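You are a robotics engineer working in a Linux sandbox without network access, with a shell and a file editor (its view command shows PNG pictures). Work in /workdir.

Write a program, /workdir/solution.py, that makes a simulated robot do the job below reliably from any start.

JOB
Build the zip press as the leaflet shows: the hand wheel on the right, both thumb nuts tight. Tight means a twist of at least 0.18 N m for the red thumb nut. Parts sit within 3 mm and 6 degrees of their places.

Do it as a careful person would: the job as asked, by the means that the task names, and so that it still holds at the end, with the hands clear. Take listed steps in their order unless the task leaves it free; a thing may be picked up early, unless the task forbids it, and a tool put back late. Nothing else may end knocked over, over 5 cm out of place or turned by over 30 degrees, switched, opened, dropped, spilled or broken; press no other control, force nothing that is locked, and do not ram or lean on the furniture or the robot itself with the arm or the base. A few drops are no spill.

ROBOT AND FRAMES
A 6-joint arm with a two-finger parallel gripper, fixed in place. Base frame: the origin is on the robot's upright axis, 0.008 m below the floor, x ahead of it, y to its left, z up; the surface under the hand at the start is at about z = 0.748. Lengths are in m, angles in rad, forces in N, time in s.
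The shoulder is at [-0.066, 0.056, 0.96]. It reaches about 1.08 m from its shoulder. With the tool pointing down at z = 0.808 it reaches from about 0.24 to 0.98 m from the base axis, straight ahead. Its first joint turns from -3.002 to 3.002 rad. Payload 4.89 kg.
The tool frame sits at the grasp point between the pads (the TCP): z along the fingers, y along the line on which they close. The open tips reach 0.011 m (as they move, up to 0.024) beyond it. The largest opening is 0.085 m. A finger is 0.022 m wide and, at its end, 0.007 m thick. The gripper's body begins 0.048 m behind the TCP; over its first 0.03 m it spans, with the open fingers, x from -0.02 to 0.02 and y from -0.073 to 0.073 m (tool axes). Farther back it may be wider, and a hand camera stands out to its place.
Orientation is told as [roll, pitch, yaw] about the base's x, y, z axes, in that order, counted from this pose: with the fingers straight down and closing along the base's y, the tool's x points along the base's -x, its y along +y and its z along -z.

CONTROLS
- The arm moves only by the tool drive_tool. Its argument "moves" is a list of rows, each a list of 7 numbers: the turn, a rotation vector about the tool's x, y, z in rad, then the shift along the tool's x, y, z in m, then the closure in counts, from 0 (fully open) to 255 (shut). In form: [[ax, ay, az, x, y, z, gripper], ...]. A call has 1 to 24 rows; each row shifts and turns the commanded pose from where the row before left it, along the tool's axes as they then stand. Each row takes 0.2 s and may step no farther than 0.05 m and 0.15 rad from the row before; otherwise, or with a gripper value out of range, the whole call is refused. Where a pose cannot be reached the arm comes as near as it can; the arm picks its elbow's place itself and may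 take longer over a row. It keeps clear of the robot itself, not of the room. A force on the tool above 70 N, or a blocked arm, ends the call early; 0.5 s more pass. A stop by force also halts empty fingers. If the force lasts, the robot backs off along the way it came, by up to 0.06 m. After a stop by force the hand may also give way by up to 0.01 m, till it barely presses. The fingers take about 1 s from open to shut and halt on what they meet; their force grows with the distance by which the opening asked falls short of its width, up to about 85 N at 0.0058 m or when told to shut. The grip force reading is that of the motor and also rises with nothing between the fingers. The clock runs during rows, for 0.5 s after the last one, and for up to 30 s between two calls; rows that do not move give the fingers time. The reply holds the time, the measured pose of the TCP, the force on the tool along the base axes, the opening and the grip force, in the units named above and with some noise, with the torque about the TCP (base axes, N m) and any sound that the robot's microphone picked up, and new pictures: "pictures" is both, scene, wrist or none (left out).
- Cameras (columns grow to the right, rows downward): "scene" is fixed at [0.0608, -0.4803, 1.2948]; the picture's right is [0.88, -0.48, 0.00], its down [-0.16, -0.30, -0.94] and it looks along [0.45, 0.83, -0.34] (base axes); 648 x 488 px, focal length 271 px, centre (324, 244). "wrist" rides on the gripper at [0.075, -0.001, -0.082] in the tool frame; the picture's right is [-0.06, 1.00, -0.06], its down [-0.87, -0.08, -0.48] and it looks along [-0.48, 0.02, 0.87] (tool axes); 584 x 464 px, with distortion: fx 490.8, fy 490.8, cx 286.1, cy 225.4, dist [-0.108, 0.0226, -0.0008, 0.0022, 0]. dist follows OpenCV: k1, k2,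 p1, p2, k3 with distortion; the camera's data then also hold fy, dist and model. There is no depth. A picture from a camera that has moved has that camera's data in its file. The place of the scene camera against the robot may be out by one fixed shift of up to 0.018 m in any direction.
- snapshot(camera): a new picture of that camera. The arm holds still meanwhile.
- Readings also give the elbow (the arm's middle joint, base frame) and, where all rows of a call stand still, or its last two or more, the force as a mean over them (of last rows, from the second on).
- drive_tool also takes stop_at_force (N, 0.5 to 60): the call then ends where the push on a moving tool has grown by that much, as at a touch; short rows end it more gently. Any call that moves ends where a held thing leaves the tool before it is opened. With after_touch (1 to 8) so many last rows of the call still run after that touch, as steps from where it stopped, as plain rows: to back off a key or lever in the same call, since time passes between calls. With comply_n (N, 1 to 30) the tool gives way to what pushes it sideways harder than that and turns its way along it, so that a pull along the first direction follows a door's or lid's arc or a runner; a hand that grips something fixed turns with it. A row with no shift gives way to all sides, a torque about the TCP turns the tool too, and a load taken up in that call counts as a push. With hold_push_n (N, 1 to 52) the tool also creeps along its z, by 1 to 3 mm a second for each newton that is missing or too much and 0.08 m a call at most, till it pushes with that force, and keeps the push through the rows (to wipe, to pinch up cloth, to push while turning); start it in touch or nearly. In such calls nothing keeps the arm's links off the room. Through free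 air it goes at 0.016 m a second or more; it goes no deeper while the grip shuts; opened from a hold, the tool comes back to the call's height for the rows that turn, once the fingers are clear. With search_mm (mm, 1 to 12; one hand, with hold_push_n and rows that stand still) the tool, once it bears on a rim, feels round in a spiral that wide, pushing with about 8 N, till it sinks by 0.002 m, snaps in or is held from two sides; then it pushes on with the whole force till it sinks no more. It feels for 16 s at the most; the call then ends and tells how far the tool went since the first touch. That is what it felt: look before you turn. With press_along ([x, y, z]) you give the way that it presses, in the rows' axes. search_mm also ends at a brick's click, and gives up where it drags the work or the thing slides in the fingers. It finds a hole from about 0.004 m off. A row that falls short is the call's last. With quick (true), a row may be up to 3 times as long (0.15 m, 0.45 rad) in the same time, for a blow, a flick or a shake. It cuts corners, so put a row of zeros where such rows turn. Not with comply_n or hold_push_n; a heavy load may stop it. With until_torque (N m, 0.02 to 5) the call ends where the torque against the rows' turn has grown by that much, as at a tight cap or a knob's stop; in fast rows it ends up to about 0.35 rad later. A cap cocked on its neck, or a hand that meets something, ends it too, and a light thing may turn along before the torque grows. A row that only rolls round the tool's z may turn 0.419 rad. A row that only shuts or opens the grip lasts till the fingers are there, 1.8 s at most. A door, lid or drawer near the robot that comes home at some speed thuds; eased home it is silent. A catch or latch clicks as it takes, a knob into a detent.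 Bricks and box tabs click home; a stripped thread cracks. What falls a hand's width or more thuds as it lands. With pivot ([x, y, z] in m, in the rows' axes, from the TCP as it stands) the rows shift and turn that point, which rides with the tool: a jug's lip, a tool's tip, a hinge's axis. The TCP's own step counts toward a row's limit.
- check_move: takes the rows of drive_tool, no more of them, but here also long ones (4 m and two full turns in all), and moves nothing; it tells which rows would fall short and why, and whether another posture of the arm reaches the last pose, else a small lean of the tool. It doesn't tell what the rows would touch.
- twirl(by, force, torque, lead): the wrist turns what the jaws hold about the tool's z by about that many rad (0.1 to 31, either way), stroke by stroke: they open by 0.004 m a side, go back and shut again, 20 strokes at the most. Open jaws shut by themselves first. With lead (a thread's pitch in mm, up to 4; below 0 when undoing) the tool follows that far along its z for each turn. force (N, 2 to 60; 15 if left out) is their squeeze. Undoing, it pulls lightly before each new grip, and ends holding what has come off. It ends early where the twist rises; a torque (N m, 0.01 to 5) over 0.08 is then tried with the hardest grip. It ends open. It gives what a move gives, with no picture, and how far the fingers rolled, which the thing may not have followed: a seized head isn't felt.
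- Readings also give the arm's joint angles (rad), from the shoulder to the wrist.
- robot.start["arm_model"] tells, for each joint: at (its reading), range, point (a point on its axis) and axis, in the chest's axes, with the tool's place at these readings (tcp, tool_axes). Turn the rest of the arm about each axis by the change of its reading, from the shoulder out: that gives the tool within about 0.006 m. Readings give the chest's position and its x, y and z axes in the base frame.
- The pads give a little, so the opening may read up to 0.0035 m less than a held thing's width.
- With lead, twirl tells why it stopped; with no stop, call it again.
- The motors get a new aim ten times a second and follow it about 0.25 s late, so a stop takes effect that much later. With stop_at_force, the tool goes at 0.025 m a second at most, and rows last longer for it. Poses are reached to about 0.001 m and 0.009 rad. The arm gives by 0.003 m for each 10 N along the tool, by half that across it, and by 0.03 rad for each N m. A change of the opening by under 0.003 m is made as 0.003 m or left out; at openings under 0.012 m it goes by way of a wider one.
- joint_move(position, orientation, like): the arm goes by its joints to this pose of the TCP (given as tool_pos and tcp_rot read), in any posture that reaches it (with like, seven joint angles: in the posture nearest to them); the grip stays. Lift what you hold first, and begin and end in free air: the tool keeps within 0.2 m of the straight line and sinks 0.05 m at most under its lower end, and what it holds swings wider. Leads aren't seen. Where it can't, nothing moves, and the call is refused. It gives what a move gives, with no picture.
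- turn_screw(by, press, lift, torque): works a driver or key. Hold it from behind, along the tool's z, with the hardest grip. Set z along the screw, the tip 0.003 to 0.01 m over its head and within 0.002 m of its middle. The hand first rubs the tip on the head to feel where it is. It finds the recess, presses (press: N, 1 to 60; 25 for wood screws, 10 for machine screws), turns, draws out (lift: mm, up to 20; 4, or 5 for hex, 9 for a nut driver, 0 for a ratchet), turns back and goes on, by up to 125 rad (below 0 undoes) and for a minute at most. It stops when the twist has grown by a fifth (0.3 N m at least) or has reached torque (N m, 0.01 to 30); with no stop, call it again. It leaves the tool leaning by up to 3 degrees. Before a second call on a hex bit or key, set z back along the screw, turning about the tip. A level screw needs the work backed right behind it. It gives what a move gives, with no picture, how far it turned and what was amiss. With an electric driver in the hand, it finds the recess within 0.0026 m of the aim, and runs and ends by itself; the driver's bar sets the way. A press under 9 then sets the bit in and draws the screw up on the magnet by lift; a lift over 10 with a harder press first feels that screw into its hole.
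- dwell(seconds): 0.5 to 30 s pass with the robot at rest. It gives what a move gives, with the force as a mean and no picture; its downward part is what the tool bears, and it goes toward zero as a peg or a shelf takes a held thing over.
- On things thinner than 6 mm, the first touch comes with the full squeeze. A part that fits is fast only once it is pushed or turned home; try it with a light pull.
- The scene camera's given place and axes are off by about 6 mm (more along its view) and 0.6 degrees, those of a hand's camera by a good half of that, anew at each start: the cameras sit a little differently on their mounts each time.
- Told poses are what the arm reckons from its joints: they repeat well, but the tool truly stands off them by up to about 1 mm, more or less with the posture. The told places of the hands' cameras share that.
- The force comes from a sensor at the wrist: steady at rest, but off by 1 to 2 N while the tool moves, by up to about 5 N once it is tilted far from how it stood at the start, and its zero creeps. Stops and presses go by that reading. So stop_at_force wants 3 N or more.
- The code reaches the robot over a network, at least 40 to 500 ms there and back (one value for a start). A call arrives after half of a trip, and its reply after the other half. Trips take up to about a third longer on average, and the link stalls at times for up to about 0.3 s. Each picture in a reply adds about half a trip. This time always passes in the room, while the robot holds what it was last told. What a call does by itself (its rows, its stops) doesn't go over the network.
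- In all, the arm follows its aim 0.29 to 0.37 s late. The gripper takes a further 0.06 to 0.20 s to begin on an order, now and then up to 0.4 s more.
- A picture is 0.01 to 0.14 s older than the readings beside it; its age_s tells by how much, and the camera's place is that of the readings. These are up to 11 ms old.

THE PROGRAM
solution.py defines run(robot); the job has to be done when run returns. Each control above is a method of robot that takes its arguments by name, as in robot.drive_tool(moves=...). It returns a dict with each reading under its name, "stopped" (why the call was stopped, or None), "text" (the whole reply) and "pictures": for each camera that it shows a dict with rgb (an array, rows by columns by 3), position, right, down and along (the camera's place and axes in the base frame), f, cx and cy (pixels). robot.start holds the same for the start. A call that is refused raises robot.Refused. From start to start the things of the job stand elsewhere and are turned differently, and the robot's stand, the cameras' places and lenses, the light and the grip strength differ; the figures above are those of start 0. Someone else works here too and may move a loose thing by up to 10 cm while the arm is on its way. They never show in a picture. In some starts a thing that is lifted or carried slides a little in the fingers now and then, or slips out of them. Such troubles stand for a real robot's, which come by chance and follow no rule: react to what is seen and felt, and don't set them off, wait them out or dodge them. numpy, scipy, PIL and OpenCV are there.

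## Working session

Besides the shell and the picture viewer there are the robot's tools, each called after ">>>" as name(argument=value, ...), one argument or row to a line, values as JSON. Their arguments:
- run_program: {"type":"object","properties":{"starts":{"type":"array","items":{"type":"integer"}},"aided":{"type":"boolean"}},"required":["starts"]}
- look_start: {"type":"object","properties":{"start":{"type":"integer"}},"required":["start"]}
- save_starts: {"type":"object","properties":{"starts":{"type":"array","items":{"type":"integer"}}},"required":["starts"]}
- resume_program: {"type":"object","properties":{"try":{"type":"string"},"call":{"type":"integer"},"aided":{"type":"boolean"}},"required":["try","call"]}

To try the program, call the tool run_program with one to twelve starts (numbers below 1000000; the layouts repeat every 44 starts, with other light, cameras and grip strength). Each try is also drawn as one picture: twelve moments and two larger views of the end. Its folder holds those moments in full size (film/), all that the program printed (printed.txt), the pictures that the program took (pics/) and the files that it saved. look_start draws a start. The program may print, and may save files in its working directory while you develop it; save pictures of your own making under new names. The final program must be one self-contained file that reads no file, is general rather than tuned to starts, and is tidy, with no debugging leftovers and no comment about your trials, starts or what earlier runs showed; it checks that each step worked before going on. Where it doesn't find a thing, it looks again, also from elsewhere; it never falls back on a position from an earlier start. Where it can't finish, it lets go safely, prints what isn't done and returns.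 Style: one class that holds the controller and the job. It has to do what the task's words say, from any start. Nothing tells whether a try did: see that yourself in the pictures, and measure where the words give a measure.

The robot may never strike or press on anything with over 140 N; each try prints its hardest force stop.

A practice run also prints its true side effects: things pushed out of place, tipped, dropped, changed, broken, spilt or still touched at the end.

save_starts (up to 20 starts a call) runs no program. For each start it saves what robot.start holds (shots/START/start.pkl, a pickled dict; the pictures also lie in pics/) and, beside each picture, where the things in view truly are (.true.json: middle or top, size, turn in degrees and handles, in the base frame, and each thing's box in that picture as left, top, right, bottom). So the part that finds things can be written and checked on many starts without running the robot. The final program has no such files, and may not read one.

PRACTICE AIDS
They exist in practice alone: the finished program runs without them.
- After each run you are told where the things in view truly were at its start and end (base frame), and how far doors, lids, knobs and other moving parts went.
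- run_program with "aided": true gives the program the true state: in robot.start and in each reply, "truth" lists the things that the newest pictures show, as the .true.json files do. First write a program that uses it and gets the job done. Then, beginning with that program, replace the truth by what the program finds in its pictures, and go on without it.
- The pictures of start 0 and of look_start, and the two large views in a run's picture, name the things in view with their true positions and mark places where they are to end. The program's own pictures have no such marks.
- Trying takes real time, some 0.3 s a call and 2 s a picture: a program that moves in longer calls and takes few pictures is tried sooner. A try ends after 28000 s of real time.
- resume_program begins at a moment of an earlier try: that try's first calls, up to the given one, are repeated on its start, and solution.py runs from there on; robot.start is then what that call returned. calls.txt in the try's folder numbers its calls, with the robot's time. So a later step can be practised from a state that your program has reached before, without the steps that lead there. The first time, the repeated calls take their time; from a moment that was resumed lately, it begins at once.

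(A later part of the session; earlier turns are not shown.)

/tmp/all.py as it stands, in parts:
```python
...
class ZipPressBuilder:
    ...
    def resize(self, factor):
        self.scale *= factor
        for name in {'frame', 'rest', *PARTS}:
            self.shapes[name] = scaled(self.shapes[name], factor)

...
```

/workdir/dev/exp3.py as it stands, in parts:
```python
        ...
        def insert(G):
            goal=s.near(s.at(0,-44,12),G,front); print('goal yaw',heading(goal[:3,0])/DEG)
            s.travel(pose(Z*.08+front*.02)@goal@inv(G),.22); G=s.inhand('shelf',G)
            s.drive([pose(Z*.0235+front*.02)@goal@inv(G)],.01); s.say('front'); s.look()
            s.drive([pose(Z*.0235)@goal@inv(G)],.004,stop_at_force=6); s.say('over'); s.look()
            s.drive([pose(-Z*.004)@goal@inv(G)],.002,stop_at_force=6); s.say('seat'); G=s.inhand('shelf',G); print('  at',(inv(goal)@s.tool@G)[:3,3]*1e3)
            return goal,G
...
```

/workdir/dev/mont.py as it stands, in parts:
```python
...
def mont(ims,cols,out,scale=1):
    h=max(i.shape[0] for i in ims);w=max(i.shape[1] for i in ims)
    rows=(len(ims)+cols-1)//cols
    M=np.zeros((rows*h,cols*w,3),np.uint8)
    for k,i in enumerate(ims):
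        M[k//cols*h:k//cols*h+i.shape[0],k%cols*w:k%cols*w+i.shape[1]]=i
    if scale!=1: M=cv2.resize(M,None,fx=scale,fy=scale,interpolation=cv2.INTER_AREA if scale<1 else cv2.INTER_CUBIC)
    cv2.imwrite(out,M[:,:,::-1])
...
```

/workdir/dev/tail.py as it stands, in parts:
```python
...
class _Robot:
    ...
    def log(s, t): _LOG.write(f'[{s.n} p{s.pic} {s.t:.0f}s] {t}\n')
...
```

```bash
cd /workdir && cat src/h_job.py; cat dev/tail.py; cat dev/build.sh; cat dev/lib.py
```

```text
    # ------------------------------------------------------------ planning

    def grasps(self, part):
        """Yields the ways to take a part where it lies, the plainest first."""
        kind, options = part.kind, []
        for turn, pinch in product(range(kind.turns), kind.pinches):
            place = part.place @ turned(Z * 2 * np.pi * turn / kind.turns)
            if abs(place[2, :3] @ pinch.axis) < 0.2:
                options += [(pinch.cost + abs(tilt) / 12 + abs(lean) / 4 + (pinch.depths[0] - depth) / 0.005
                             + 0.7 * (play < 0.01), place, pinch, side, tilt, lean, depth, play)
                            for side, tilt, lean, depth, play in product(
                                SIDES, (0, 10, -10, 20, -20, 28, -28, 35, -35, 45, -45, 55, -55),
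                                {0, kind.lean, -kind.lean}, pinch.depths, (0.012, 0.006))]
        for cost, place, pinch, side, tilt, lean, depth, play in sorted(options, key=lambda option: option[0]):
            width, across = pinch.width * self.scale, side * place[:3, :3] @ pinch.axis
            along = rot(across * tilt * DEG) @ unit(across * across[2] - Z)
            pads = pose(apply(place, pinch.middle * self.scale), np.c_[np.cross(across, along), across, along])
            back = pose(Z * (depth * self.scale - tip_reach(width)))
            yield Record(cost=cost, tool=pads @ turned(X * lean * DEG) @ back, hold=inv(pads @ back) @ place,
                         width=width, opening=min(width + play, FULL_OPENING))

    def room_to_take(self, part, grasp):
        """The least clearance while the hand comes to a part, shuts and lifts it."""
        way = [grasp.tool @ pose(-Z * back) for back in np.linspace(0, APPROACH, 4)]
        room = 1
        for tool, width in [(tool, grasp.opening) for tool in way] + [(grasp.tool, grasp.width)]:
            room = min(room, self.room(tool, width, part))
            if room < MM:
                return room
        fouls = (room_between(fingers_at(grasp.width + 3 * MM), tool, part.shape, part.place, MM) < 0 for tool in way)
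        caught = (self.room_for(part.shape, tool @ grasp.hold, MM, part) < -MM for tool in way[1:])
        return -1 if any(fouls) or any(caught) else room

    def can_put(self, part, hold, width, target):
        """Whether the hand, holding a part so, can bring it to a target and let go of it there."""
        tool = target.place @ inv(hold)
        if angle_between(tool[:3, 2], -Z) > target.tilt:
            return False
        leaving = [(tool @ pose(-Z * back), width + 8 * MM) for back in (0, APPROACH / 2, APPROACH)]
        coming = [(pose(shift) @ tool, width) for shift in (*target.way, (0, 0, 0))]
        return all(self.room(there, min(opening, FULL_OPENING), part) > 0.5 * MM for there, opening in leaving + coming)

    def plan(self, part, targets):
        """The best grasp that takes a part to one of the targets, or None. Targets are in order of preference."""
        best = None
        for grasp in self.grasps(part):
            if best and grasp.cost + targets[0].cost >= best.cost:
                break
            along = grasp.hold[2, :3]
            usable = [target for target in targets if -target.place[2, :3] @ along > np.cos(target.tilt)]
            joints = joints_for(self.arm, grasp.tool) if usable else None
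            if joints is None:
                continue
            grasp.cost += 0.15 * abs(joints[5]) + 2 * self.distrust(grasp.tool, grasp.tool @ pose(-Z * APPROACH))
            if best and grasp.cost + usable[0].cost >= best.cost:
                continue
            room = self.room_to_take(part, grasp)
            if room < MM:
                continue
            grasp.target = next((t for t in usable if self.can_put(part, grasp.hold, grasp.width, t)), None)
            if grasp.target:
                tool = grasp.target.place @ inv(grasp.hold)
                grasp.cost += (grasp.target.cost + max(0, 6 - room / MM) ** 2 / 8 + self.distrust(tool)
                               + 0.15 * abs(joints_for(self.arm, tool)[5]))
                if best is None or grasp.cost < best.cost:
                    best = grasp
        return best

    def parking(self, part):
        """Targets on free spots of the table within easy reach: upright if that can be, else nearer to it."""
        spots = [apply(self.frame, (x, y, 0)) for x in np.arange(-0.35, 0.36, 0.035)
                 for y in np.arange(-0.27, 0.15, 0.035)]
        spots = np.array([spot for spot in spots if 0.42 < norm((spot - self.arm.base)[:2]) < 0.8])
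        others = np.vstack([apply(thing.place, thing.shape.points[::5])[:, :2]
                            for thing in self.around(self.frame[:3, 3], 1, part)])
        free = norm(spots[:, None, :2] - others).min(1) - norm(np.ptp(part.shape.points, axis=0)) / 2
        costs = 30 * np.maximum(0.08 - free, 0) + 2 * norm(spots - self.frame[:3, 3])
        targets = []
        for _ in range(3):
            k = costs.argmin()
            for up, angle in product(part.kind.ups, np.arange(8) * np.pi / 4):
                place = turned(Z * angle) @ standing(part.shape, up)
                place = pose(spots[k] - centre(part.shape, place) * [1, 1, 0]) @ place
                if free[k] > 0.02:
                    targets.append(Record(place=place, way=[Z * 0.04], tilt=STEEPEST_TILT, force=5, final=False,
                                          cost=costs[k] + 10 * angle_between(place[:3, 2], Z)))
            costs[norm(spots - spots[k]) < 0.1] = np.inf
        return sorted(targets, key=lambda target: target.cost)

    # ------------------------------------------------------------ handling

    def measure_hold(self, width):
        """Checks that the held part is still between the fingers, and measures how it sits there."""
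        part = self.held
        if self.width < max(width - 4 * MM, width / 2):
            part.last, self.held = self.tool @ self.hold, None
            raise RuntimeError(f"the {part.kind.label} isn't in the fingers")
        view = self.look()
        view.clear, fingers = view.inside, [(fingers_at(self.width), view.tool)]
        spread, results = [0.003, 0.0005, 0.003, 0.01, 0.1, 0.01], []
        for x, z, turn in ((0, 0, 0), (0, 4, 0), (4, 0, 0), (-4, 0, 0), (0, 8, 0), (0, 2, 10), (0, 2, -10)):
            guess = view.tool @ pose((x * MM, 0, z * MM), rot(Y * turn * DEG)) @ self.hold
            results.append(fit([view], part.shape, guess, spread, (14, 9, 6, 4, 2), fingers, view.tool[:3, :3]))
        place, match = max(results, key=lambda result: result[1])
        if match < 0.35 or self.width > width + 3 * MM:
            raise RuntimeError(f'the {part.kind.label} sits badly in the fingers')
        self.hold = inv(view.tool) @ place

    def pick(self, part, grasp):
        """Takes a part and lifts it clear."""
        self.closure = closure_for(grasp.opening)
        self.travel(grasp.tool @ pose(-Z * APPROACH))
        view = self.look()
        if in_view(view, inner_points(part.shape.solids, part.place), self.screens(part.place[:3, 3], part)).mean() > 0.4:
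            place, match = self.match(part, [view], [part.place], (0.002, 0.002, 0, 0, 0, 0.02))
            if match < 0.3:
                raise RuntimeError(f'the {part.kind.label} is no longer where it was')
            grasp.tool, part.place = place @ inv(part.place) @ grasp.tool, place
        self.move([grasp.tool], 0.005, stop_at_force=6)
        self.set_jaws(0)
        self.held, self.hold, part.place = part, grasp.hold, None
        try:
            self.measure_hold(grasp.width)
        except RuntimeError:
            self.bad_poses.append(grasp.tool)
            self.let_go(part, grasp.opening)
            raise
        self.move([grasp.tool @ pose(-Z * APPROACH)], 0.005, stop_at_force=20)

    def let_go(self, part, opening):
        """Opens the fingers a little and draws them back from a part."""
        part.place = part.last = self.tool @ self.hold
        self.held = None
        self.set_jaws(min(opening, FULL_OPENING))
        self.move([self.aim @ pose(-Z * APPROACH)], 0.012)

    def lower(self, part, width, target):
        """Brings the held part along a target's way till it bears on something; tells whether that is its seat."""
        slack = (STUD_TOP - POST_TOP - BRIDGE_TOP + BRIDGE_UNDER) * MM if target.final and part.name == 'nut' else 0
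        self.travel(pose(target.way[0]) @ target.place @ inv(self.hold))
        for x, y in ((0, 0), (0, 0), (1, 1), (-1, -1), (1, -1), (-1, 1)):
            self.measure_hold(width)
            if not self.can_put(part, self.hold, width, target) or (slack and abs(self.hold[0, 3]) > 1.5 * MM):
                raise RuntimeError(f'the {part.kind.label} has shifted too far in the fingers')
            tool = pose(self.frame[:3, :3] @ (x * MM, y * MM, 0)) @ target.place @ inv(self.hold)
            way = [pose(shift) @ tool for shift in target.way]
            self.move(way[:1], 0.01)
            if self.drive(way[1:] or way, 0.005, stop_at_force=target.force):
                self.drive([pose(-Z * 4 * MM) @ tool], 0.003 if target.force > 8 else 0.0015,
                           stop_at_force=target.force)
                if (self.tool @ self.hold)[2, 3] - target.place[2, 3] < (slack + 0.5 * MM if slack else 1.5 * MM):
                    return
            self.move([there for there in way[::-1] if there[2, 3] > self.aim[2, 3] + MM] or way[:1], 0.01)
        self.bad_poses.append(target.place @ inv(self.hold))
        raise RuntimeError(f"the {part.kind.label} doesn't go down into its place")

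    def screw_on(self, nut, target):
        """Turns the held nut down its stud till it is tight, and then tries it once more."""
        rolled, stops, grip = 0, 0, self.hold[2, 3]
        height = (self.tool @ self.hold)[2, 3] - target.place[2, 3]
        self.held, nut.place, nut.last = None, target.place, target.place
        for _ in range(8):
            self.take_readings(self.robot.twirl(by=31, force=15, torque=TIGHTENING_TORQUE, lead=PITCH / MM))
            self.reset_aim()
            self.closure = closure_for(self.width)
            rolled += abs(self.reply.get('fingers rolled', 0))
            left = height - PITCH * rolled / (2 * np.pi)
            stops = stops + 1 if 'rose to the torque' in self.reply['text'] else 0
            if stops == 2 or left < -5 * PITCH:
                break
            upright = rot(Z * heading(-self.tool[:3, 0])) @ DOWN
            self.move([pose(target.place[:3, 3] + Z * (grip + max(left - PITCH, 0)), upright)], 0.002, stop_at_force=8)
        self.move([pose(Z * APPROACH) @ self.aim], 0.012)
        if stops < 2:
            raise RuntimeError("the thumb nut doesn't come tight")

    def put(self, part, width, target):
        self.lower(part, width, target)
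        if target.final and part.name == 'nut':
            self.screw_on(part, target)
        else:
            self.let_go(part, width + 8 * MM)
            part.place = part.last = target.place

    def sits(self, part, target):
        """Looks whether a part is in its place on the press."""
        points = inner_points(part.shape.solids, target.place)
        screens, views = self.screens(points[0], part), []
        for turn in (0, 60, -60):
            view = self.look_at(points, 0.22, 65, heading(-self.tool[:3, 0]) + turn * DEG, screens)
            views += [view] if view else []
            place, match = self.match(part, views, [target.place], (0.0005, 0.0005, 0.003, 0, 0, 0))
            if match > 0.4 and gap(place, target.place)[0] < 2 * MM:
                return True
        return False

    def recover(self):
        """Gets the hand empty and clear after something went wrong."""
        part = self.held
        if part and self.width < 1.5 * MM:
            part.last, self.held = self.tool @ self.hold, None
        self.drive([self.raised(self.aim, 0.13)], 0.005, stop_at_force=25)
        if self.held:
            self.set_aside(part)

    def set_aside(self, part):
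        """Puts the held part down on a free spot, by feel."""
        for target in self.parking(part):
            tool = target.place @ inv(self.hold)
            if self.can_put(part, self.hold, self.width, target) and (route := self.route(pose(Z * 0.06) @ tool)):
                self.move(route)
                self.drive([pose(-Z * 0.01) @ tool], 0.003, stop_at_force=target.force)
                self.let_go(part, self.width + 0.012)
                return
        raise RuntimeError(f'there is no free spot for the {part.kind.label}')

    # ------------------------------------------------------------ the job

    def leaflet_steps(self):
        """The parts' places in the leaflet's order, each with the way that leads into it and the push it may take."""
        def step(name, where, place, way, force):
            return Record(name=name, label=f'{where} {KINDS[name].label}'.strip(), tilt=KINDS[name].tilt, force=force,
                          place=self.frame @ pose(np.array(place) * MM * self.scale), final=True, cost=0,
                          way=[self.frame[:3, :3] @ (0, y, z) * MM * self.scale for y, z in way])

        job, sides = [], (('left', -1), ('right', 1))
        for level, foot, roller in (('lower', PLATE_TOP, 'silver'), ('upper', PLATE_TOP + BLOCK_HEIGHT, 'orange')):
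            rise = POST_TOP - foot
            job += [step('block', f'{level} {word}', (POST_X * side, 0, foot), [(0, rise + 22), (0, rise + 3)], 12)
                    for word, side in sides]
            job.append(step(roller, '', (0, 0, foot + AXLE_IN_BLOCK), [(0, rise + 18), (0, 15)], 12))
        seat = POST_TOP - BRIDGE_UNDER
        job.append(step('bridge', '', (0, 0, seat), [(0, 40), (0, 18)], 12))
        job += [step('nut', word, (POST_X * side, -POST_Y * side, seat + BRIDGE_TOP), [(0, 25), (0, 10)], 6)
                for word, side in sides]
        return job + [step('shelf', '', (0, PIN_Y, PLATE_TOP), [(-20, 90), (-20, 23.5), (0, 23.5)], 6)]

    def next_move(self, target):
        """The part to move next on the way to a step, and the targets to plan for."""
        loose = [thing for thing in self.things if thing.loose and thing.name in PARTS]
        parts = [part for part in loose if part.name == target.name]
        if all(part.place is None for part in parts):
            self.locate(parts[0])
        parts = sorted((part for part in parts if part.place is not None),
                       key=lambda part: norm(part.place[:3, 3] - self.frame[:3, 3]))
        loose = [other for other in loose if other.place is not None]
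        for other in loose:
            if other.name != target.name and any(
                    room_between(parts[0].shape, pose(shift) @ target.place, other.shape, other.place, 0.01) < 3 * MM
                    for shift in (*target.way, (0, 0, 0))):
                return other, self.parking(other)
        options = [(part, [target]) for part in parts] + [(part, None) for part in parts]
        options += [(other, None) for other in sorted(loose, key=lambda other: gap(other.place, parts[0].place)[0])
                    if gap(other.place, parts[0].place)[0] < 0.15]
        for part, targets in options:
            targets = targets or self.parking(part)
            if targets and self.plan(part, targets):
                return part, targets
        self.locate(parts[0])
        raise RuntimeError(f"the {parts[0].kind.label} can't be taken where it lies")

    def advance(self, target):
        """Makes one move toward a step; tells whether the step is then done."""
        part, targets = self.next_move(target)
        grasp = self.plan(part, targets)
        self.locate(part, heading(-grasp.tool[:3, 0]) if grasp else None)
        grasp = self.plan(part, targets)
        if grasp is None:
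            return False
        self.pick(part, grasp)
        self.put(part, grasp.width, grasp.target)
        if grasp.target.final:
            if not self.sits(part, target):
                raise RuntimeError(f"the {part.kind.label} isn't seen in its place")
            part.loose = False
        return grasp.target.final

    def persist(self, label, action, tries):
        """Repeats an action till it reports success, getting clear after each mishap."""
        troubled = False
        for _ in range(tries):
            try:
                if troubled:
                    self.recover()
                troubled = False
                if action():
                    return True
            except (RuntimeError, self.robot.Refused) as trouble:
                print(f'{label}: {trouble}')
                troubled = True
        return False

    def withdraw(self):
        self.recover()
        self.closure = 0
        return self.drive([self.raised(self.aim, 0.25)], 0.03)

    def build(self):
        if not self.persist('survey', self.survey, 3):
            print('Not done: the work could not be surveyed, so no part is fitted.')
            return
        job = self.leaflet_steps()
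        while job and self.persist(job[0].label, lambda: self.advance(job[0]), 12):
            job.pop(0)
        self.persist('withdrawing', self.withdraw, 3)
        print('Not done: ' + ', '.join(step.label for step in job) if job else 'The zip press is built.')


def run(robot):
    ZipPressBuilder(robot).build()


# ======== development logging ========
import pickle, time, traceback
np.set_printoptions(precision=1, suppress=True, linewidth=200)
_LOG = open('log.txt', 'w', buffering=1)
_STD = ('t','tool_pos','tcp_rot','contact_force','ft_torque','gripper_width','gripper_force','joint angles','elbow','chest position','chest axes',"joints allow a turn about the tool's z of",'mean force')
class _Robot:
    def __init__(s, robot): s.r = robot; s.start = robot.start; s.Refused = robot.Refused; s.n = 0; s.pic = 0; s.t = 0; s.b = None; s.notes = []
    def __getattr__(s, name):
        def call(**k):
            r = getattr(s.r, name)(**k); s.n += 1
            if name == 'snapshot': s.pic += 1; return r
            if 'tool_pos' not in r: return r
            s.t = r['t']; F = s.b.frame if s.b.frame is not None else np.eye(4)
            extra = [l for l in r['text'].split('\n') if l.split(':')[0] not in _STD]
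            o = {a: b for a, b in k.items() if a != 'moves'}
            if extra or o or len(k.get('moves', [])) == 1:
                s.log(f"   {name[:5]}{len(k.get('moves', []))} {list(o.values())} {apply(inv(F), r['tool_pos'])*1e3} F{F[:3,:3].T@r['contact_force']} w{r['gripper_width']*1e3:.1f} {extra or ''}")
            return r
        return call
    def log(s, t): _LOG.write(f'[{s.n} p{s.pic} {s.t:.0f}s] {t}\n')
def _rel(b, P):
    Q = inv(b.frame) @ P
    return f'{Q[:3,3]*1e3} yaw{heading(Q[:3,0])/DEG:.0f} tip{angle_between(Q[:3,2], Z)/DEG:.0f}'
class _Dev(ZipPressBuilder):
    kept = []
    def look(s):
        v = super().look(); s.kept.append(dict(pic=s.robot.pic, width=s.width, hold=s.hold, held=s.held and s.held.name, things=[(t.name, t.place, t.loose) for t in s.things])); return v
    def survey(s):
        r = super().survey(); s.robot.log(f'survey scale {s.scale:.4f} frame {s.frame[:3,3]*1e3} yaw {heading(s.frame[:3,0])/DEG:.1f} mount {s.mount_error[:3,3]*1e3} missing {[t.name for t in s.things if t.place is None]}'); return r
    def match(s, thing, views, g, *a):
        P, m = super().match(thing, views, g, *a); s.robot.log(f'  match {thing.name} {m:.2f} v{len(views)} g{len(g)} {_rel(s, P)} moved {s.frame[:3,:3].T@(P-g[0])[:3,3]*1e3}'); return P, m
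    def measure_hold(s, w, *a):
        G = s.hold; global fit; f0 = fit; ms = []
        def f(*a, **k): r = f0(*a, **k); ms.append(r[1]); return r
        fit = f
        try: return super().measure_hold(w, *a)
        finally: fit = f0; s.robot.log(f'  hold {max(ms or [0]):.2f} w{(s.width-w)*1e3:.1f} at {s.hold[:3,3]*1e3} d{(s.hold-G)[:3,3]*1e3} {rotvec(s.hold[:3,:3]@G[:3,:3].T)/DEG}')
    def pick(s, part, g):
        s.robot.log(f"PICK {part.name} {_rel(s, part.place)} tilt{angle_between(g.tool[:3,2],-Z)/DEG:.0f} w{g.width*1e3:.0f}/{g.opening*1e3:.0f} cost{g.cost:.1f} -> {'final' if g.target.final else 'PARK'} {_rel(s, g.target.place)}")
        if not g.target.final: s.robot.notes.append('park ' + part.name)
        return super().pick(part, g)
    def lower(s, part, w, t):
        r = super().lower(part, w, t); s.robot.log(f'  lowered {(inv(t.place)@s.tool@s.hold)[:3,3]*1e3}'); return r
    def advance(s, t):
        s.robot.log('STEP ' + t.label); s.states[s.robot.n] = (t.label, pickle.dumps({k: v for k, v in vars(s).items() if k not in ('robot', 'states')}))
        try: return super().advance(t)
        except RuntimeError as e: s.robot.log(f'TROUBLE {e}'); raise
def run(robot):
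    r = _Robot(robot); r.b = b = _Dev(r); b.states = {}; t = time.process_time()
    try: b.build()
    finally:
        print(r.notes, 'cpu', round(time.process_time() - t))
        if b.frame is not None: print('frame', (b.frame[:3,3]*1e3), round(heading(b.frame[:3,0])/DEG, 1), round(b.scale, 3))
        pickle.dump(dict(states=b.states, kept=b.kept), open('log.pkl', 'wb'))
#!/bin/sh
# dev/build.sh [final]
cd /workdir
if [ "$1" = final ]; then cat src/*.py > solution.py; else cat src/*.py dev/tail.py $@ > solution.py; fi
python3 -m py_compile solution.py && wc -l solution.py
import os
os.environ['OPENBLAS_NUM_THREADS']='1'
import pickle,glob,sys,os
sys.path.insert(0,'/workdir/dev')
from mont import mont
_src=''.join(open(f).read() for f in sorted(glob.glob('/workdir/src/*.py'))); open('/tmp/all.py','w').write(_src); exec(compile(_src,'/tmp/all.py','exec')); cv2.setNumThreads(1)
np.set_printoptions(precision=3,suppress=True,linewidth=200)
def mkview(p):
    u,_,v=np.linalg.svd(np.array([p['right'],p['down'],p['along']]).T)
    cam=pose(p['position'],u@v)
    im=cv2.GaussianBlur(p['rgb'].astype(np.float32),(0,0),0.7)
    clear=np.zeros(im.shape[:2],np.uint8); clear[5:-5,5:-5]=1
    if 'dist' in p: clear[298:,:178]=0; clear[305:,495:]=0
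    g=np.median(norm(im[:,1:]-im[:,:-1]))
    return Record(rgb=p['rgb'],image=im,told=cam,camera=cam.copy(),dist=np.array(p.get('dist',np.zeros(5)),float),clear=clear,fingers=(),grain=max(g,0.5),
       lens=np.array([[p['f'],0,p['cx']],[0,p.get('fy',p['f']),p['cy']],[0,0,1.]]))
def draw(view,shape,place,z=2,crop=True,others=(),im=None):
    if im is None:
        im=cv2.resize(view.rgb,None,fx=z,fy=z,interpolation=cv2.INTER_CUBIC); im=(255*(im/255.)**0.7).astype(np.uint8)
    seen=visible_edges(view,shape,place,others)
    if len(seen[0])==0: return im
    t=edge_terms(view,shape,place,seen,2)
    for s,o,f in zip(t.spots,t.offset,t.found):
        c=(255,255,0) if f>0.5 and abs(o)<0.6 else (255,0,0) if f>.5 else (255,0,255)
        cv2.circle(im,tuple(np.round(((s+.5)*z-.5)*16).astype(int)),14,c,-1,cv2.LINE_AA,4)
    if crop:
        a=np.maximum((t.spots.min(0)-12)*z,0).astype(int); b=((t.spots.max(0)+12)*z).astype(int)
        im=im[a[1]:b[1],a[0]:b[0]]
    return im
_mk=mkview
def mkview(p):
    v=_mk(p); v.hsv=cv2.cvtColor((v.image/np.median(v.image[v.clear>0],0)).astype(np.float32),cv2.COLOR_RGB2HSV); return v
import json
from lay import things
LEAF={0:(0.664,0.733,0.877,-37),5:(0.995,-0.144,0.875,-92),34:(0.709,0.832,0.859,-42),8:(0.732,0.7,0.875,-40),1:(0.804,0.662,0.858,-56),2:(0.793,0.581,0.868,-45),9:(0.92,0.563,0.871,-34),12:(0.714,0.697,0.871,-51),14:(0.989,0.59,0.876,-51),15:(0.716,0.745,0.869,-35),17:(0.953,-0.232,0.88,-89),19:(0.851,0.697,0.882,-44),20:(0.944,0.483,0.877,-47),27:(0.766,0.786,0.871,-37),36:(0.885,0.739,0.873,-52)}
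SURV={int(d.split('start')[1]):d for d in sorted(glob.glob('/workdir/runs/01[12]_start*'))}
def pictures(d):
    out=[]
    for f in sorted(glob.glob(d+'/pics/*_wrist.png'),key=lambda f:int(os.path.basename(f).split('_')[0]))[1:]:
        p=json.load(open(f[:-3]+'json')); p['rgb']=cv2.imread(f)[:,:,::-1].copy(); out.append(p)
    return out
def start_of(s): return pickle.load(open(f'/workdir/shots/{s}/start.pkl','rb'))
def offline(s):
    b=ZipPressBuilder(Record(start=start_of(s))); V=[]
    for p in pictures(SURV[s]):
        b.robot.snapshot=lambda camera:{'pictures':{'wrist':p}}
        v=b.look(); v.rgb=p['rgb']; V.append(v)
    return b,V
```

```bash
cd /workdir; grep -v "drive1 \[\]" runs/013_start0/log.txt | cut -c1-200 | head -150
```

```text
[39 p20 60s]   match bridge 0.84 v13 g4 [174.9   5.5  -0. ] yaw7 tip0 moved [ 0.9  1.5 -0. ]
[39 p20 60s]   match orange 0.79 v13 g4 [-295.7    7.3   30.8] yaw17 tip0 moved [ 0.3  1.3 -0. ]
[39 p20 60s]   match silver 0.70 v13 g4 [ 149.9 -149.6   30.8] yaw-31 tip0 moved [-0.2  0.8 -0. ]
[39 p20 60s]   match shelf 0.74 v13 g4 [341.2 149.6  -0. ] yaw82 tip0 moved [ 1.2 -2.4 -0. ]
[39 p20 60s]   match block 0.78 v13 g4 [-199.2   58.6   -0. ] yaw60 tip0 moved [ 0.8  0.6 -0. ]
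[39 p20 60s]   match block 0.79 v13 g4 [ 32.9 149.7   0. ] yaw-49 tip0 moved [-1.1  1.7  0. ]
[39 p20 60s]   match block 0.79 v13 g4 [-370.   167.3   -0. ] yaw-6 tip0 moved [ 0.   1.3 -0. ]
[39 p20 60s]   match block 0.74 v13 g4 [-133.1 -250.7   -0. ] yaw-22 tip0 moved [ 0.9 -0.7 -0. ]
[39 p20 60s]   match nut 0.81 v13 g1 [-49.8 154.2  -0. ] yaw-0 tip0 moved [ 0.2  0.2 -0. ]
[39 p20 60s]   match nut 0.80 v13 g1 [-169.5  141.2   -0. ] yaw0 tip0 moved [ 0.5  1.2 -0. ]
[39 p20 60s]   match tumbler 0.64 v13 g3 [-224.6 -151.8   -0. ] yaw-1 tip0 moved [ 1.4  0.2 -0. ]
[39 p20 60s] survey scale 0.9919 frame [493.2 457.6 747.4] yaw -45.7 mount [ 3.1 -2.8 -3.6] missing []
[39 p20 60s] STEP lower left bearing block
[42 p21 83s]   match block 0.80 v1 g16 [ 32.7 149.6  29.8] yaw131 tip180 moved [ 1.1  1.3 29.8]
[42 p21 83s]   match nut 0.67 v1 g1 [-49.8 154.4  -0. ] yaw-0 tip0 moved [ 0.   0.2 -0. ]
[42 p21 83s] STEP lower left bearing block
[45 p22 91s]   match block 0.83 v1 g16 [-198.7   58.8    0. ] yaw59 tip0 moved [0.5 0.2 0. ]
[45 p22 91s]   match nut 0.79 v1 g1 [-168.9  141.4   -0. ] yaw-0 tip0 moved [ 0.6  0.2 -0. ]
[45 p22 91s] PICK block [-198.7   58.8    0. ] yaw59 tip0 tilt0 w21/33 cost0.1 -> final [-59.5   0.   11.9] yaw-0 tip0
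[47 p23 94s]   match block 0.84 v1 g1 [-198.8   59.     0. ] yaw59 tip0 moved [-0.1  0.2  0. ]
[48 p23 97s]    drive12 [6] [-198.7   58.7   38.9] F[-0.4 -0.3  0.5] w32.6 
[50 p24 99s]   hold 0.65 w-0.2 at [ 0.5  0.1 38.9] d[ 0.5  0.1 -0.3] [-0.2 -0.1  0. ]
[51 p24 102s]    drive12 [20] [-198.4   58.7   94.2] F[-0.2 -0.1 -0. ] w20.4 
[53 p25 106s]   hold 0.66 w-0.2 at [ 0.6  0.1 38.8] d[ 0.1  0.  -0.1] [-0.   0.1 -0. ]
[55 p25 109s]    drive4 [12] [-59.1   0.7 125.2] F[-0.4  0.4 -0.1] w20.4 
[56 p25 111s]    drive24 [12] [-59.1   0.7 118.5] F[-0.3 -0.7 -0.2] w20.4 ["stopped in row 6: the force on the tool changed by as much as was asked; the commanded pose now lies on the row's line, as f
[58 p26 112s]   hold 0.68 w-0.2 at [ 0.4  0.1 39. ] d[-0.1 -0.   0.1] [ 0.  -0.1  0. ]
[60 p26 114s]    drive4 [12] [-60.    0.6 125.6] F[-0.4  0.1  0. ] w20.4 
[61 p26 120s]    drive24 [12] [-59.6   0.7  55.5] F[-0.5 -0.1  0.5] w20.4 
[62 p26 121s]    drive3 [12] [-59.7   0.7  50.8] F[ 0.4 -2.2  8. ] w20.4 
[62 p26 121s]   lowered [-0.1  0.3 -0.1]
[66 p27 127s]   match block 0.84 v1 g1 [-59.7   0.2  12. ] yaw-0 tip0 moved [-0.2  0.2  0.1]
[66 p27 127s] STEP lower right bearing block
[68 p28 130s]   match block 0.85 v1 g16 [-132.8 -250.9   29.8] yaw-23 tip180 moved [ 0.3 -0.2 29.8]
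[68 p28 130s] STEP lower right bearing block
[70 p29 135s]   match block 0.42 v1 g16 [-371.7  144.6   14.4] yaw175 tip90 moved [-0.4 -9.9 14.4]
[70 p29 135s]   match block 0.84 v1 g16 [-369.7  166.8   29.8] yaw-5 tip180 moved [ 0.3 -0.5 29.8]
[70 p29 135s] STEP lower right bearing block
[72 p30 141s]   match block 0.83 v1 g16 [ 32.7 149.5  29.8] yaw130 tip180 moved [ 0.1 -0.2 29.8]
[72 p30 141s]   match nut 0.65 v1 g1 [-49.7 154.3  -0. ] yaw-0 tip0 moved [ 0.1  0.1 -0. ]
[72 p30 141s] PICK block [ 32.7 149.5  29.8] yaw130 tip180 tilt35 w21/33 cost19.3 -> PARK [ -10.6 -189.6   14.4] yaw46 tip90
[74 p31 146s]   match block 0.73 v1 g1 [ 31.8 149.2  29.8] yaw130 tip180 moved [-0.9 -0.3 -0. ]
[75 p31 149s]    drive11 [6] [ 20.8 140.2  34.3] F[0.8 1.1 0.9] w32.3 
[77 p32 151s]   hold 0.55 w-0.2 at [-11.1   0.1  17.6] d[-2.6  0.1  5.5] [-0.1 10.9 -0. ]
[78 p32 154s]    drive12 [20] [ -3.2 119.1  79.1] F[1.  0.9 0.7] w20.4 
[81 p33 161s]   hold 0.74 w-0.2 at [-11.    0.   13.9] d[ 0.1 -0.  -3.8] [ 0.1 -8.7  0. ]
[83 p33 163s]    drive1 [5] [ -14.1 -186.3   71.9] F[-0.1  0.4 -0.4] w20.4 
[84 p33 169s]    drive24 [5] [ -13.1 -186.5   35.9] F[0.6 0.4 0.2] w20.4 
[85 p33 171s]    drive6 [5] [ -13.3 -186.3   32. ] F[0.1 0.3 0.7] w20.4 ["stopped in row 5: the force on the tool changed by as much as was asked; the commanded pose now lies on the row's line, as far
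[85 p33 171s]   lowered [0.5 0.5 0.2]
[87 p33 173s] STEP lower right bearing block
[89 p34 178s]   match block 0.82 v1 g16 [  10.9 -210.    14.4] yaw-135 tip90 moved [  8.6 -10.6  14.4]
[89 p34 178s] PICK block [  10.9 -210.    14.4] yaw-135 tip90 tilt35 w21/33 cost3.8 -> PARK [   0. -200.    0.] yaw46 tip0
[92 p35 188s]   match block 0.81 v1 g1 [  10.6 -209.4   14.4] yaw-135 tip90 moved [-0.3  0.7 -0. ]
[93 p35 190s]    drive11 [6] [  -9.3 -189.6   34.4] F[-0.1  0.2  0. ] w32.3 
[95 p36 192s]   hold 0.70 w-0.2 at [-10.8  -0.   32.9] d[ 1.4 -0.   0.1] [0.1 0.5 0.2]
[96 p36 195s]    drive11 [20] [ -32.  -168.    79.7] F[ 0.3 -0.1 -0.4] w20.4 
[99 p37 202s]   hold 0.81 w-0.2 at [-10.9  -0.   33.1] d[-0.1 -0.   0.1] [-0.1 -0.1  0. ]
[101 p37 205s]    drive1 [5] [ -15.1 -186.9   68.3] F[ 0.2  0.4 -0.6] w20.4 
[102 p37 210s]    drive24 [5] [ -14.3 -187.1   31.8] F[ 0.3  0.3 -0.2] w20.4 
[103 p37 212s]    drive6 [5] [ -14.4 -187.3   28.6] F[0.3 0.4 0.6] w20.4 ["stopped in row 5: the force on the tool changed by as much as was asked; the commanded pose now lies on the row's line, as fa
[103 p37 212s]   lowered [-1.  -1.5  0.6]
[105 p37 214s] STEP lower right bearing block
[107 p38 217s]   match block 0.84 v1 g16 [  -0.4 -201.6   -0. ] yaw45 tip0 moved [-0.4  1.2  0. ]
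[107 p38 217s] PICK block [  -0.4 -201.6   -0. ] yaw45 tip0 tilt0 w21/33 cost0.2 -> final [59.5  0.  11.9] yaw-0 tip0
[109 p39 220s]   match block 0.84 v1 g1 [  -0.2 -201.6   -0. ] yaw45 tip0 moved [0.2 0.  0. ]
[110 p39 224s]    drive11 [6] [  -0.2 -201.7   39.2] F[-0.1 -0.  -0. ] w32.6 
[112 p40 225s]   hold 0.69 w-0.2 at [ 0.3  0.  39.2] d[0.3 0.  0. ] [0.1 0.1 0.1]
[113 p40 228s]    drive12 [20] [  -0.6 -201.9   94.8] F[-0.3 -0.4 -0.2] w20.4 
[115 p41 231s]   hold 0.65 w-0.2 at [ 0.3  0.  39.3] d[-0.  0.  0.] [-0.  0. -0.]
[117 p41 234s]    drive4 [12] [ 59.9   0.4 126.3] F[ 0.1 -0.3 -0.2] w20.4 
[118 p41 239s]    drive24 [12] [59.7  0.5 56.8] F[ 0.1 -0.4 -0. ] w20.4 
[119 p41 240s]    drive3 [12] [59.6  0.5 51. ] F[-0.7 -1.8  7.3] w20.4 
[119 p41 240s]   lowered [-0.   0.3 -0.2]
[123 p42 246s]   match block 0.83 v1 g1 [59.3  0.1 12.1] yaw-0 tip0 moved [-0.3  0.1  0.2]
[123 p42 246s] STEP drive roller
[125 p43 252s]   match bridge 0.92 v1 g8 [174.7   5.2  -0. ] yaw7 tip0 moved [-0.3 -0.2 -0. ]
[125 p43 252s] PICK bridge [174.7   5.2  -0. ] yaw7 tip0 tilt0 w50/62 cost0.9 -> PARK [350. -60.   0.] yaw46 tip0
[127 p44 255s]   match bridge 0.92 v1 g1 [174.4   5.9  -0. ] yaw7 tip0 moved [-0.4  0.7 -0. ]
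[128 p44 258s]    drive12 [6] [174.4   6.4  28. ] F[-0.3 -0.4  0.5] w62.6 
[130 p45 260s]   hold 0.88 w-0.3 at [ 0.7  0.1 28.2] d[0.7 0.1 0.5] [ 0.   0.1 -0. ]
[131 p45 263s]    drive12 [20] [174.4   6.2  83.1] F[-0.3 -0.4 -1.7] w49.3 
[133 p46 266s]   hold 0.89 w-0.3 at [ 1.   0.1 28.2] d[ 0.3 -0.   0.1] [-0.  0.  0.]
[135 p46 268s]    drive1 [5] [350.8 -58.9  68.7] F[-0.3 -0.3 -1. ] w49.3 
[136 p46 274s]    drive24 [5] [351.1 -58.9  32.6] F[-0.3 -0.5 -1.6] w49.3 
[137 p46 276s]    drive6 [5] [351.1 -59.   28. ] F[0.3 0.  0.2] w49.3 ["stopped in row 6: the force on the tool changed by as much as was asked; the commanded pose now lies on the row's line, as far a
[137 p46 276s]   lowered [ 0.6 -0.  -0.2]
[139 p46 279s] STEP drive roller
[141 p47 282s]   match silver 0.81 v1 g8 [ 149.5 -149.5   30.8] yaw-31 tip0 moved [-0.1  0.1 -0. ]
[141 p47 282s] PICK silver [ 149.5 -149.5   30.8] yaw-31 tip0 tilt0 w29/41 cost0.4 -> final [ 0.   0.  35.7] yaw-0 tip0
[143 p48 286s]   match silver 0.82 v1 g1 [ 149.5 -149.2   30.8] yaw-31 tip0 moved [-0.   0.2  0. ]
[144 p48 289s]    drive11 [6] [ 153.2 -152.4   46.1] F[-0.4 -0.4 -0. ] w40.8 
[146 p49 291s]   hold 0.83 w-0.6 at [ 5.3  0.1 15.4] d[1.3 0.1 0.5] [ 0.1  0.2 -0. ]
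[147 p49 294s]    drive12 [20] [ 153.2 -151.9  100.8] F[-0.1 -0.3 -3.9] w28.6 
[149 p50 297s]   hold 0.85 w-0.6 at [ 5.3  0.1 15.4] d[-0.  0.  0.] [ 0.  -0.1 -0. ]
[151 p50 302s]    drive15 [12] [ 5.4 -1.1 64.7] F[-0.2 -0.2 -3.2] w28.6 
[152 p50 304s]    drive7 [12] [ 5.9 -0.1 50.9] F[ 0.1  0.1 -2. ] w28.6 ["stopped in row 7: the force on the tool changed by as much as was asked; the commanded pose now lies on the row's line, as far 
[152 p50 304s]   lowered [ 0.6  0.  -0.2]
[156 p51 308s]   match silver 0.86 v1 g1 [ 0.9 -0.7 35.5] yaw0 tip0 moved [ 0.9 -0.7 -0.2]
[156 p51 308s] STEP upper left bearing block
[159 p52 319s]   match block 0.84 v1 g16 [-132.5 -250.2   -0. ] yaw-23 tip0 moved [ 0.3  0.7 -0. ]
[159 p52 319s] PICK block [-132.5 -250.2   -0. ] yaw-23 tip0 tilt0 w21/33 cost0.6 -> PARK [ -35. -200.    0.] yaw46 tip0
[162 p53 327s]   match block 0.81 v1 g1 [-132.7 -250.9   -0. ] yaw-23 tip0 moved [-0.2 -0.8 -0. ]
[163 p53 331s]    drive12 [6] [-132.7 -252.2   38.8] F[ 0.2 -0.8  0.2] w32.6 
[165 p54 332s]   hold 0.63 w-0.2 at [-1.8  0.  39. ] d[-1.8  0.  -0.2] [ 0.1 -0.3 -0.1]
[166 p54 336s]    drive12 [20] [-132.7 -251.3   93.8] F[-0.4 -0.7 -0.7] w20.4 
[168 p55 340s]   hold 0.68 w-0.2 at [-1.5  0.  38.8] d[ 0.2  0.  -0.1] [-0.   0.2  0. ]
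[170 p55 342s]    drive1 [5] [ -34.1 -201.7   78.7] F[-0.1 -0.6 -0.5] w20.4 
[171 p55 347s]    drive24 [5] [ -34.  -201.3   42.8] F[ 0.1 -0.5 -0. ] w20.4 
[172 p55 349s]    drive6 [5] [ -34.4 -201.2   38.6] F[-0.2 -0.4  0.3] w20.4 ["stopped in row 6: the force on the tool changed by as much as was asked; the commanded pose now lies on the row's line, as
[172 p55 349s]   lowered [-0.6  0.1 -0.3]
[174 p55 352s] STEP upper left bearing block
[176 p56 354s]   match block 0.86 v1 g16 [ -35.6 -200.7   -0. ] yaw46 tip0 moved [-0.6 -0.7 -0. ]
[176 p56 354s] PICK block [ -35.6 -200.7   -0. ] yaw46 tip0 tilt0 w21/33 cost0.2 -> final [-59.5   0.   41.7] yaw-0 tip0
[178 p57 357s]   match block 0.84 v1 g1 [ -35.7 -200.7   -0. ] yaw46 tip0 moved [-0.1  0.   0. ]
[179 p57 360s]    drive11 [6] [ -35.4 -201.2   38.8] F[ 0.  -0.7  0.3] w32.6 
[181 p58 361s]   hold 0.66 w-0.2 at [-0.3  0.  39. ] d[-0.3  0.  -0.2] [0.1 0.1 0.1]
[182 p58 365s]    drive12 [20] [ -35.8 -200.7   94.9] F[ 0.   0.  -0.4] w20.4 
[184 p59 368s]   hold 0.68 w-0.2 at [ 0.   0.  38.7] d[ 0.3  0.  -0.2] [ 0.   0.2 -0. ]
[186 p59 370s]    drive4 [12] [-59.4  -0.5 124.8] F[ 0.1 -0.4 -0.1] w20.4 
[187 p59 374s]    drive17 [12] [-59.3  -0.2  80.5] F[ 0.3 -3.1 11.2] w20.4 
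[187 p59 374s]   lowered [ 0.1 -0.   0.1]
[191 p60 380s]   match block 0.75 v1 g1 [-59.7   0.1  41.9] yaw-0 tip0 moved [-0.2  0.1  0.2]
[191 p60 380s] STEP upper right bearing block
[193 p61 385s]   match block 0.35 v1 g16 [-370.2  171.9   14.4] yaw-2 tip90 moved [ 0.8 17.9 14.4]
[193 p61 385s]   match block 0.82 v1 g16 [-369.9  166.6   29.8] yaw-5 tip180 moved [-0.2 -0.1 29.8]
[193 p61 385s] PICK block [-369.9  166.6   29.8] yaw-5 tip180 tilt35 w21/33 cost19.2 -> PARK [ -45.6 -189.6   14.4] yaw46 tip90
[195 p62 390s]   match block 0.73 v1 g1 [-369.9  165.6   29.8] yaw-5 tip180 moved [ 0.  -1.1 -0. ]
[196 p62 393s]    drive11 [6] [-371.4  151.4   34.9] F[0.6 0.1 1. ] w32.3 
[198 p63 395s]   hold 0.65 w-0.2 at [-10.8   0.   14.3] d[-2.3  0.   2.2] [0.1 2.2 0.3]
[199 p63 398s]    drive11 [20] [-374.3  120.2   79.4] F[1.  0.2 0.3] w20.4 
[201 p64 402s]   hold 0.73 w-0.2 at [-10.9  -0.1  14.4] d[-0.  -0.1  0.1] [-0.1  0.   0.1]
[203 p64 404s]    drive1 [5] [ -49.2 -187.    71.4] F[ 0.4  0.1 -0.9] w20.4 
[204 p64 409s]    drive24 [5] [ -49.2 -186.3   35.8] F[ 0.6  0.1 -0.3] w20.4 
[205 p64 411s]    drive6 [5] [ -49.  -186.5   32.3] F[ 0.2 -0.2  0.2] w20.4 ["stopped in row 5: the force on the tool changed by as much as was asked; the commanded pose now lies on the row's line, as
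[205 p64 411s]   lowered [-0.2  0.6  0.3]
[207 p64 414s] STEP upper right bearing block
[209 p65 418s]   match block 0.60 v1 g16 [ -43.8 -192.2   14.4] yaw45 tip90 moved [-11.2  10.1  14.4]
[209 p65 418s] PICK block [ -43.8 -192.2   14.4] yaw45 tip90 tilt0 w21/33 cost16.4 -> PARK [ -45.6 -189.6   14.4] yaw46 tip90
[211 p66 421s]   match block 0.54 v1 g1 [ -43.8 -192.7   14.4] yaw45 tip90 moved [ 0.1 -0.5  0. ]
[212 p66 424s]    drive11 [6] [ -33.1 -202.4   39. ] F[ 0.1 -0.6  0.2] w33.3 
[214 p67 426s]   hold 0.54 w-0.2 at [-18.3   0.   25.8] d[-3.4  0.   1.5] [-0.   2.7  0.2]
[215 p67 429s]    drive12 [20] [ -33.2 -202.9   93.5] F[ 0.5 -0.6 -0.7] w20.4 
[217 p68 431s]   hold 0.56 w-0.2 at [-19.   -0.   26.3] d[-0.7 -0.   0.5] [ 0.  -0.6 -0. ]
[219 p68 433s]    drive1 [5] [ -31.4 -202.8   79.9] F[ 0.1 -0.6 -0.5] w20.4 
[220 p68 439s]    drive24 [5] [ -31.1 -203.7   44.3] F[-0.1 -0.6 -0.1] w20.4 
[221 p68 440s]    drive6 [5] [ -30.2 -203.6   39.5] F[ 0.3 -0.7  0.4] w20.4 ["stopped in row 6: the force on the tool changed by as much as was asked; the commanded pose now lies on the row's line, as
[221 p68 440s]   lowered [ 0.8 -0.6  1.1]
[223 p68 443s] STEP upper right bearing block
[225 p69 446s]   match block 0.86 v1 g16 [ -23.  -211.5   14.4] yaw-134 tip90 moved [ 9.7 -9.2 14.4]
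```

```bash
cd /workdir && cat dev/mp.py dev/mont.py; ls runs/013_start0/pics | head -100 | tr '\n' ' '
```

```text
import sys,glob,cv2
sys.path.insert(0,'dev')
from mont import mont
d=sys.argv[1]; cols=int(sys.argv[2]); idx=eval('list('+sys.argv[3]+')'); sc=float(sys.argv[4]) if len(sys.argv)>4 else 1
fs=sorted(glob.glob(d+'/pics/*.png'))
ims=[]
for i in idx:
    if i>=len(fs): continue
    im=cv2.imread(fs[i])[:,:,::-1].copy(); cv2.putText(im,f'{i}:'+fs[i].split('/')[-1][:-4],(5,20),0,0.6,(255,255,0),2); ims.append(im)
mont(ims,cols,'dev/m.png',sc)
import pickle,sys,numpy as np,cv2
def mont(ims,cols,out,scale=1):
    h=max(i.shape[0] for i in ims);w=max(i.shape[1] for i in ims)
    rows=(len(ims)+cols-1)//cols
    M=np.zeros((rows*h,cols*w,3),np.uint8)
    for k,i in enumerate(ims):
        M[k//cols*h:k//cols*h+i.shape[0],k%cols*w:k%cols*w+i.shape[1]]=i
    if scale!=1: M=cv2.resize(M,None,fx=scale,fy=scale,interpolation=cv2.INTER_AREA if scale<1 else cv2.INTER_CUBIC)
    cv2.imwrite(out,M[:,:,::-1])
if __name__=='__main__':
    for c in ('scene','wrist'):
      for b in range(0,45,9):
        ims=[]
        for s in range(b,b+9):
            i=pickle.load(open(f'shots/{s}/start.pkl','rb'))['pictures'][c]['rgb'].copy()
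            cv2.putText(i,str(s),(5,25),0,0.8,(255,255,0),2); ims.append(i)
        mont(ims,3,f'dev/m_{c}_{b}.png')
000_scene.json 000_scene.png 000_wrist.json 000_wrist.png 001_scene.json 001_scene.png 003_wrist.json 003_wrist.png 006_wrist.json 006_wrist.png 008_wrist.json 008_wrist.png 011_wrist.json 011_wrist.png 013_wrist.json 013_wrist.png 015_wrist.json 015_wrist.png 018_wrist.json 018_wrist.png 020_wrist.json 020_wrist.png 022_wrist.json 022_wrist.png 025_wrist.json 025_wrist.png 027_wrist.json 027_wrist.png 029_wrist.json 029_wrist.png 032_wrist.json 032_wrist.png 034_wrist.json 034_wrist.png 037_wrist.json 037_wrist.png 039_wrist.json 039_wrist.png 042_wrist.json 042_wrist.png 044_wrist.json 044_wrist.png 047_wrist.json 047_wrist.png 051_wrist.json 051_wrist.png 055_wrist.json 055_wrist.png 057_wrist.json 057_wrist.png 061_wrist.json 061_wrist.png 065_wrist.json 065_wrist.png 071_wrist.json 071_wrist.png 081_wrist.json 081_wrist.png 083_wrist.json 083_wrist.png 086_wrist.json 086_wrist.png 088_wrist.json 088_wrist.png 091_wrist.json 091_wrist.png 094_wrist.json 094_wrist.png 099_wrist.json 099_wrist.png 109_wrist.json 109_wrist.png 113_wrist.json 113_wrist.png 116_wrist.json 116_wrist.png 121_wrist.json 121_wrist.png 130_wrist.json 130_wrist.png 132_wrist.json 132_wrist.png 136_wrist.json 136_wrist.png 139_wrist.json 139_wrist.png 148_wrist.json 148_wrist.png 151_wrist.json 151_wrist.png 153_wrist.json 153_wrist.png 156_wrist.json 156_wrist.png 160_wrist.json 160_wrist.png 169_wrist.json 169_wrist.png 171_wrist.json 171_wrist.png 
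```

```bash
cd /workdir && cat > dev/pp.py <<'E'
# pp.py RUN cols scale crop(x0,y0,x1,y1|-) p1 p2 ...   (pN as in log.txt)
import sys,glob,cv2,os,numpy as np
sys.path.insert(0,'dev')
from mont import mont
d=sys.argv[1]; cols=int(sys.argv[2]); sc=float(sys.argv[3]); crop=sys.argv[4]
fs=sorted(glob.glob(d+'/pics/*.png'),key=lambda f:int(os.path.basename(f).split('_')[0])); fs=[f for f in fs if not os.path.basename(f).startswith('000')]
ims=[]
for i in map(int,sys.argv[5:]):
    if i>len(fs): continue
    im=cv2.imread(fs[i-1])[:,:,::-1].copy()
    if crop!='-':
        x0,y0,x1,y1=map(int,crop.split(',')); im=im[y0:y1,x0:x1]
    im=cv2.resize(im,None,fx=sc,fy=sc,interpolation=cv2.INTER_AREA if sc<1 else cv2.INTER_CUBIC); im=(255*(im/255.)**0.75).astype(np.uint8)
    cv2.putText(im,f'p{i}',(5,20),0,0.6,(255,255,0),2); ims.append(im)
mont(ims,cols,'dev/m.png')
E
python3 dev/pp.py runs/013_start0 3 2.6 210,150,370,300 21 22 34 38 65 69
```

```text
(no output)
```

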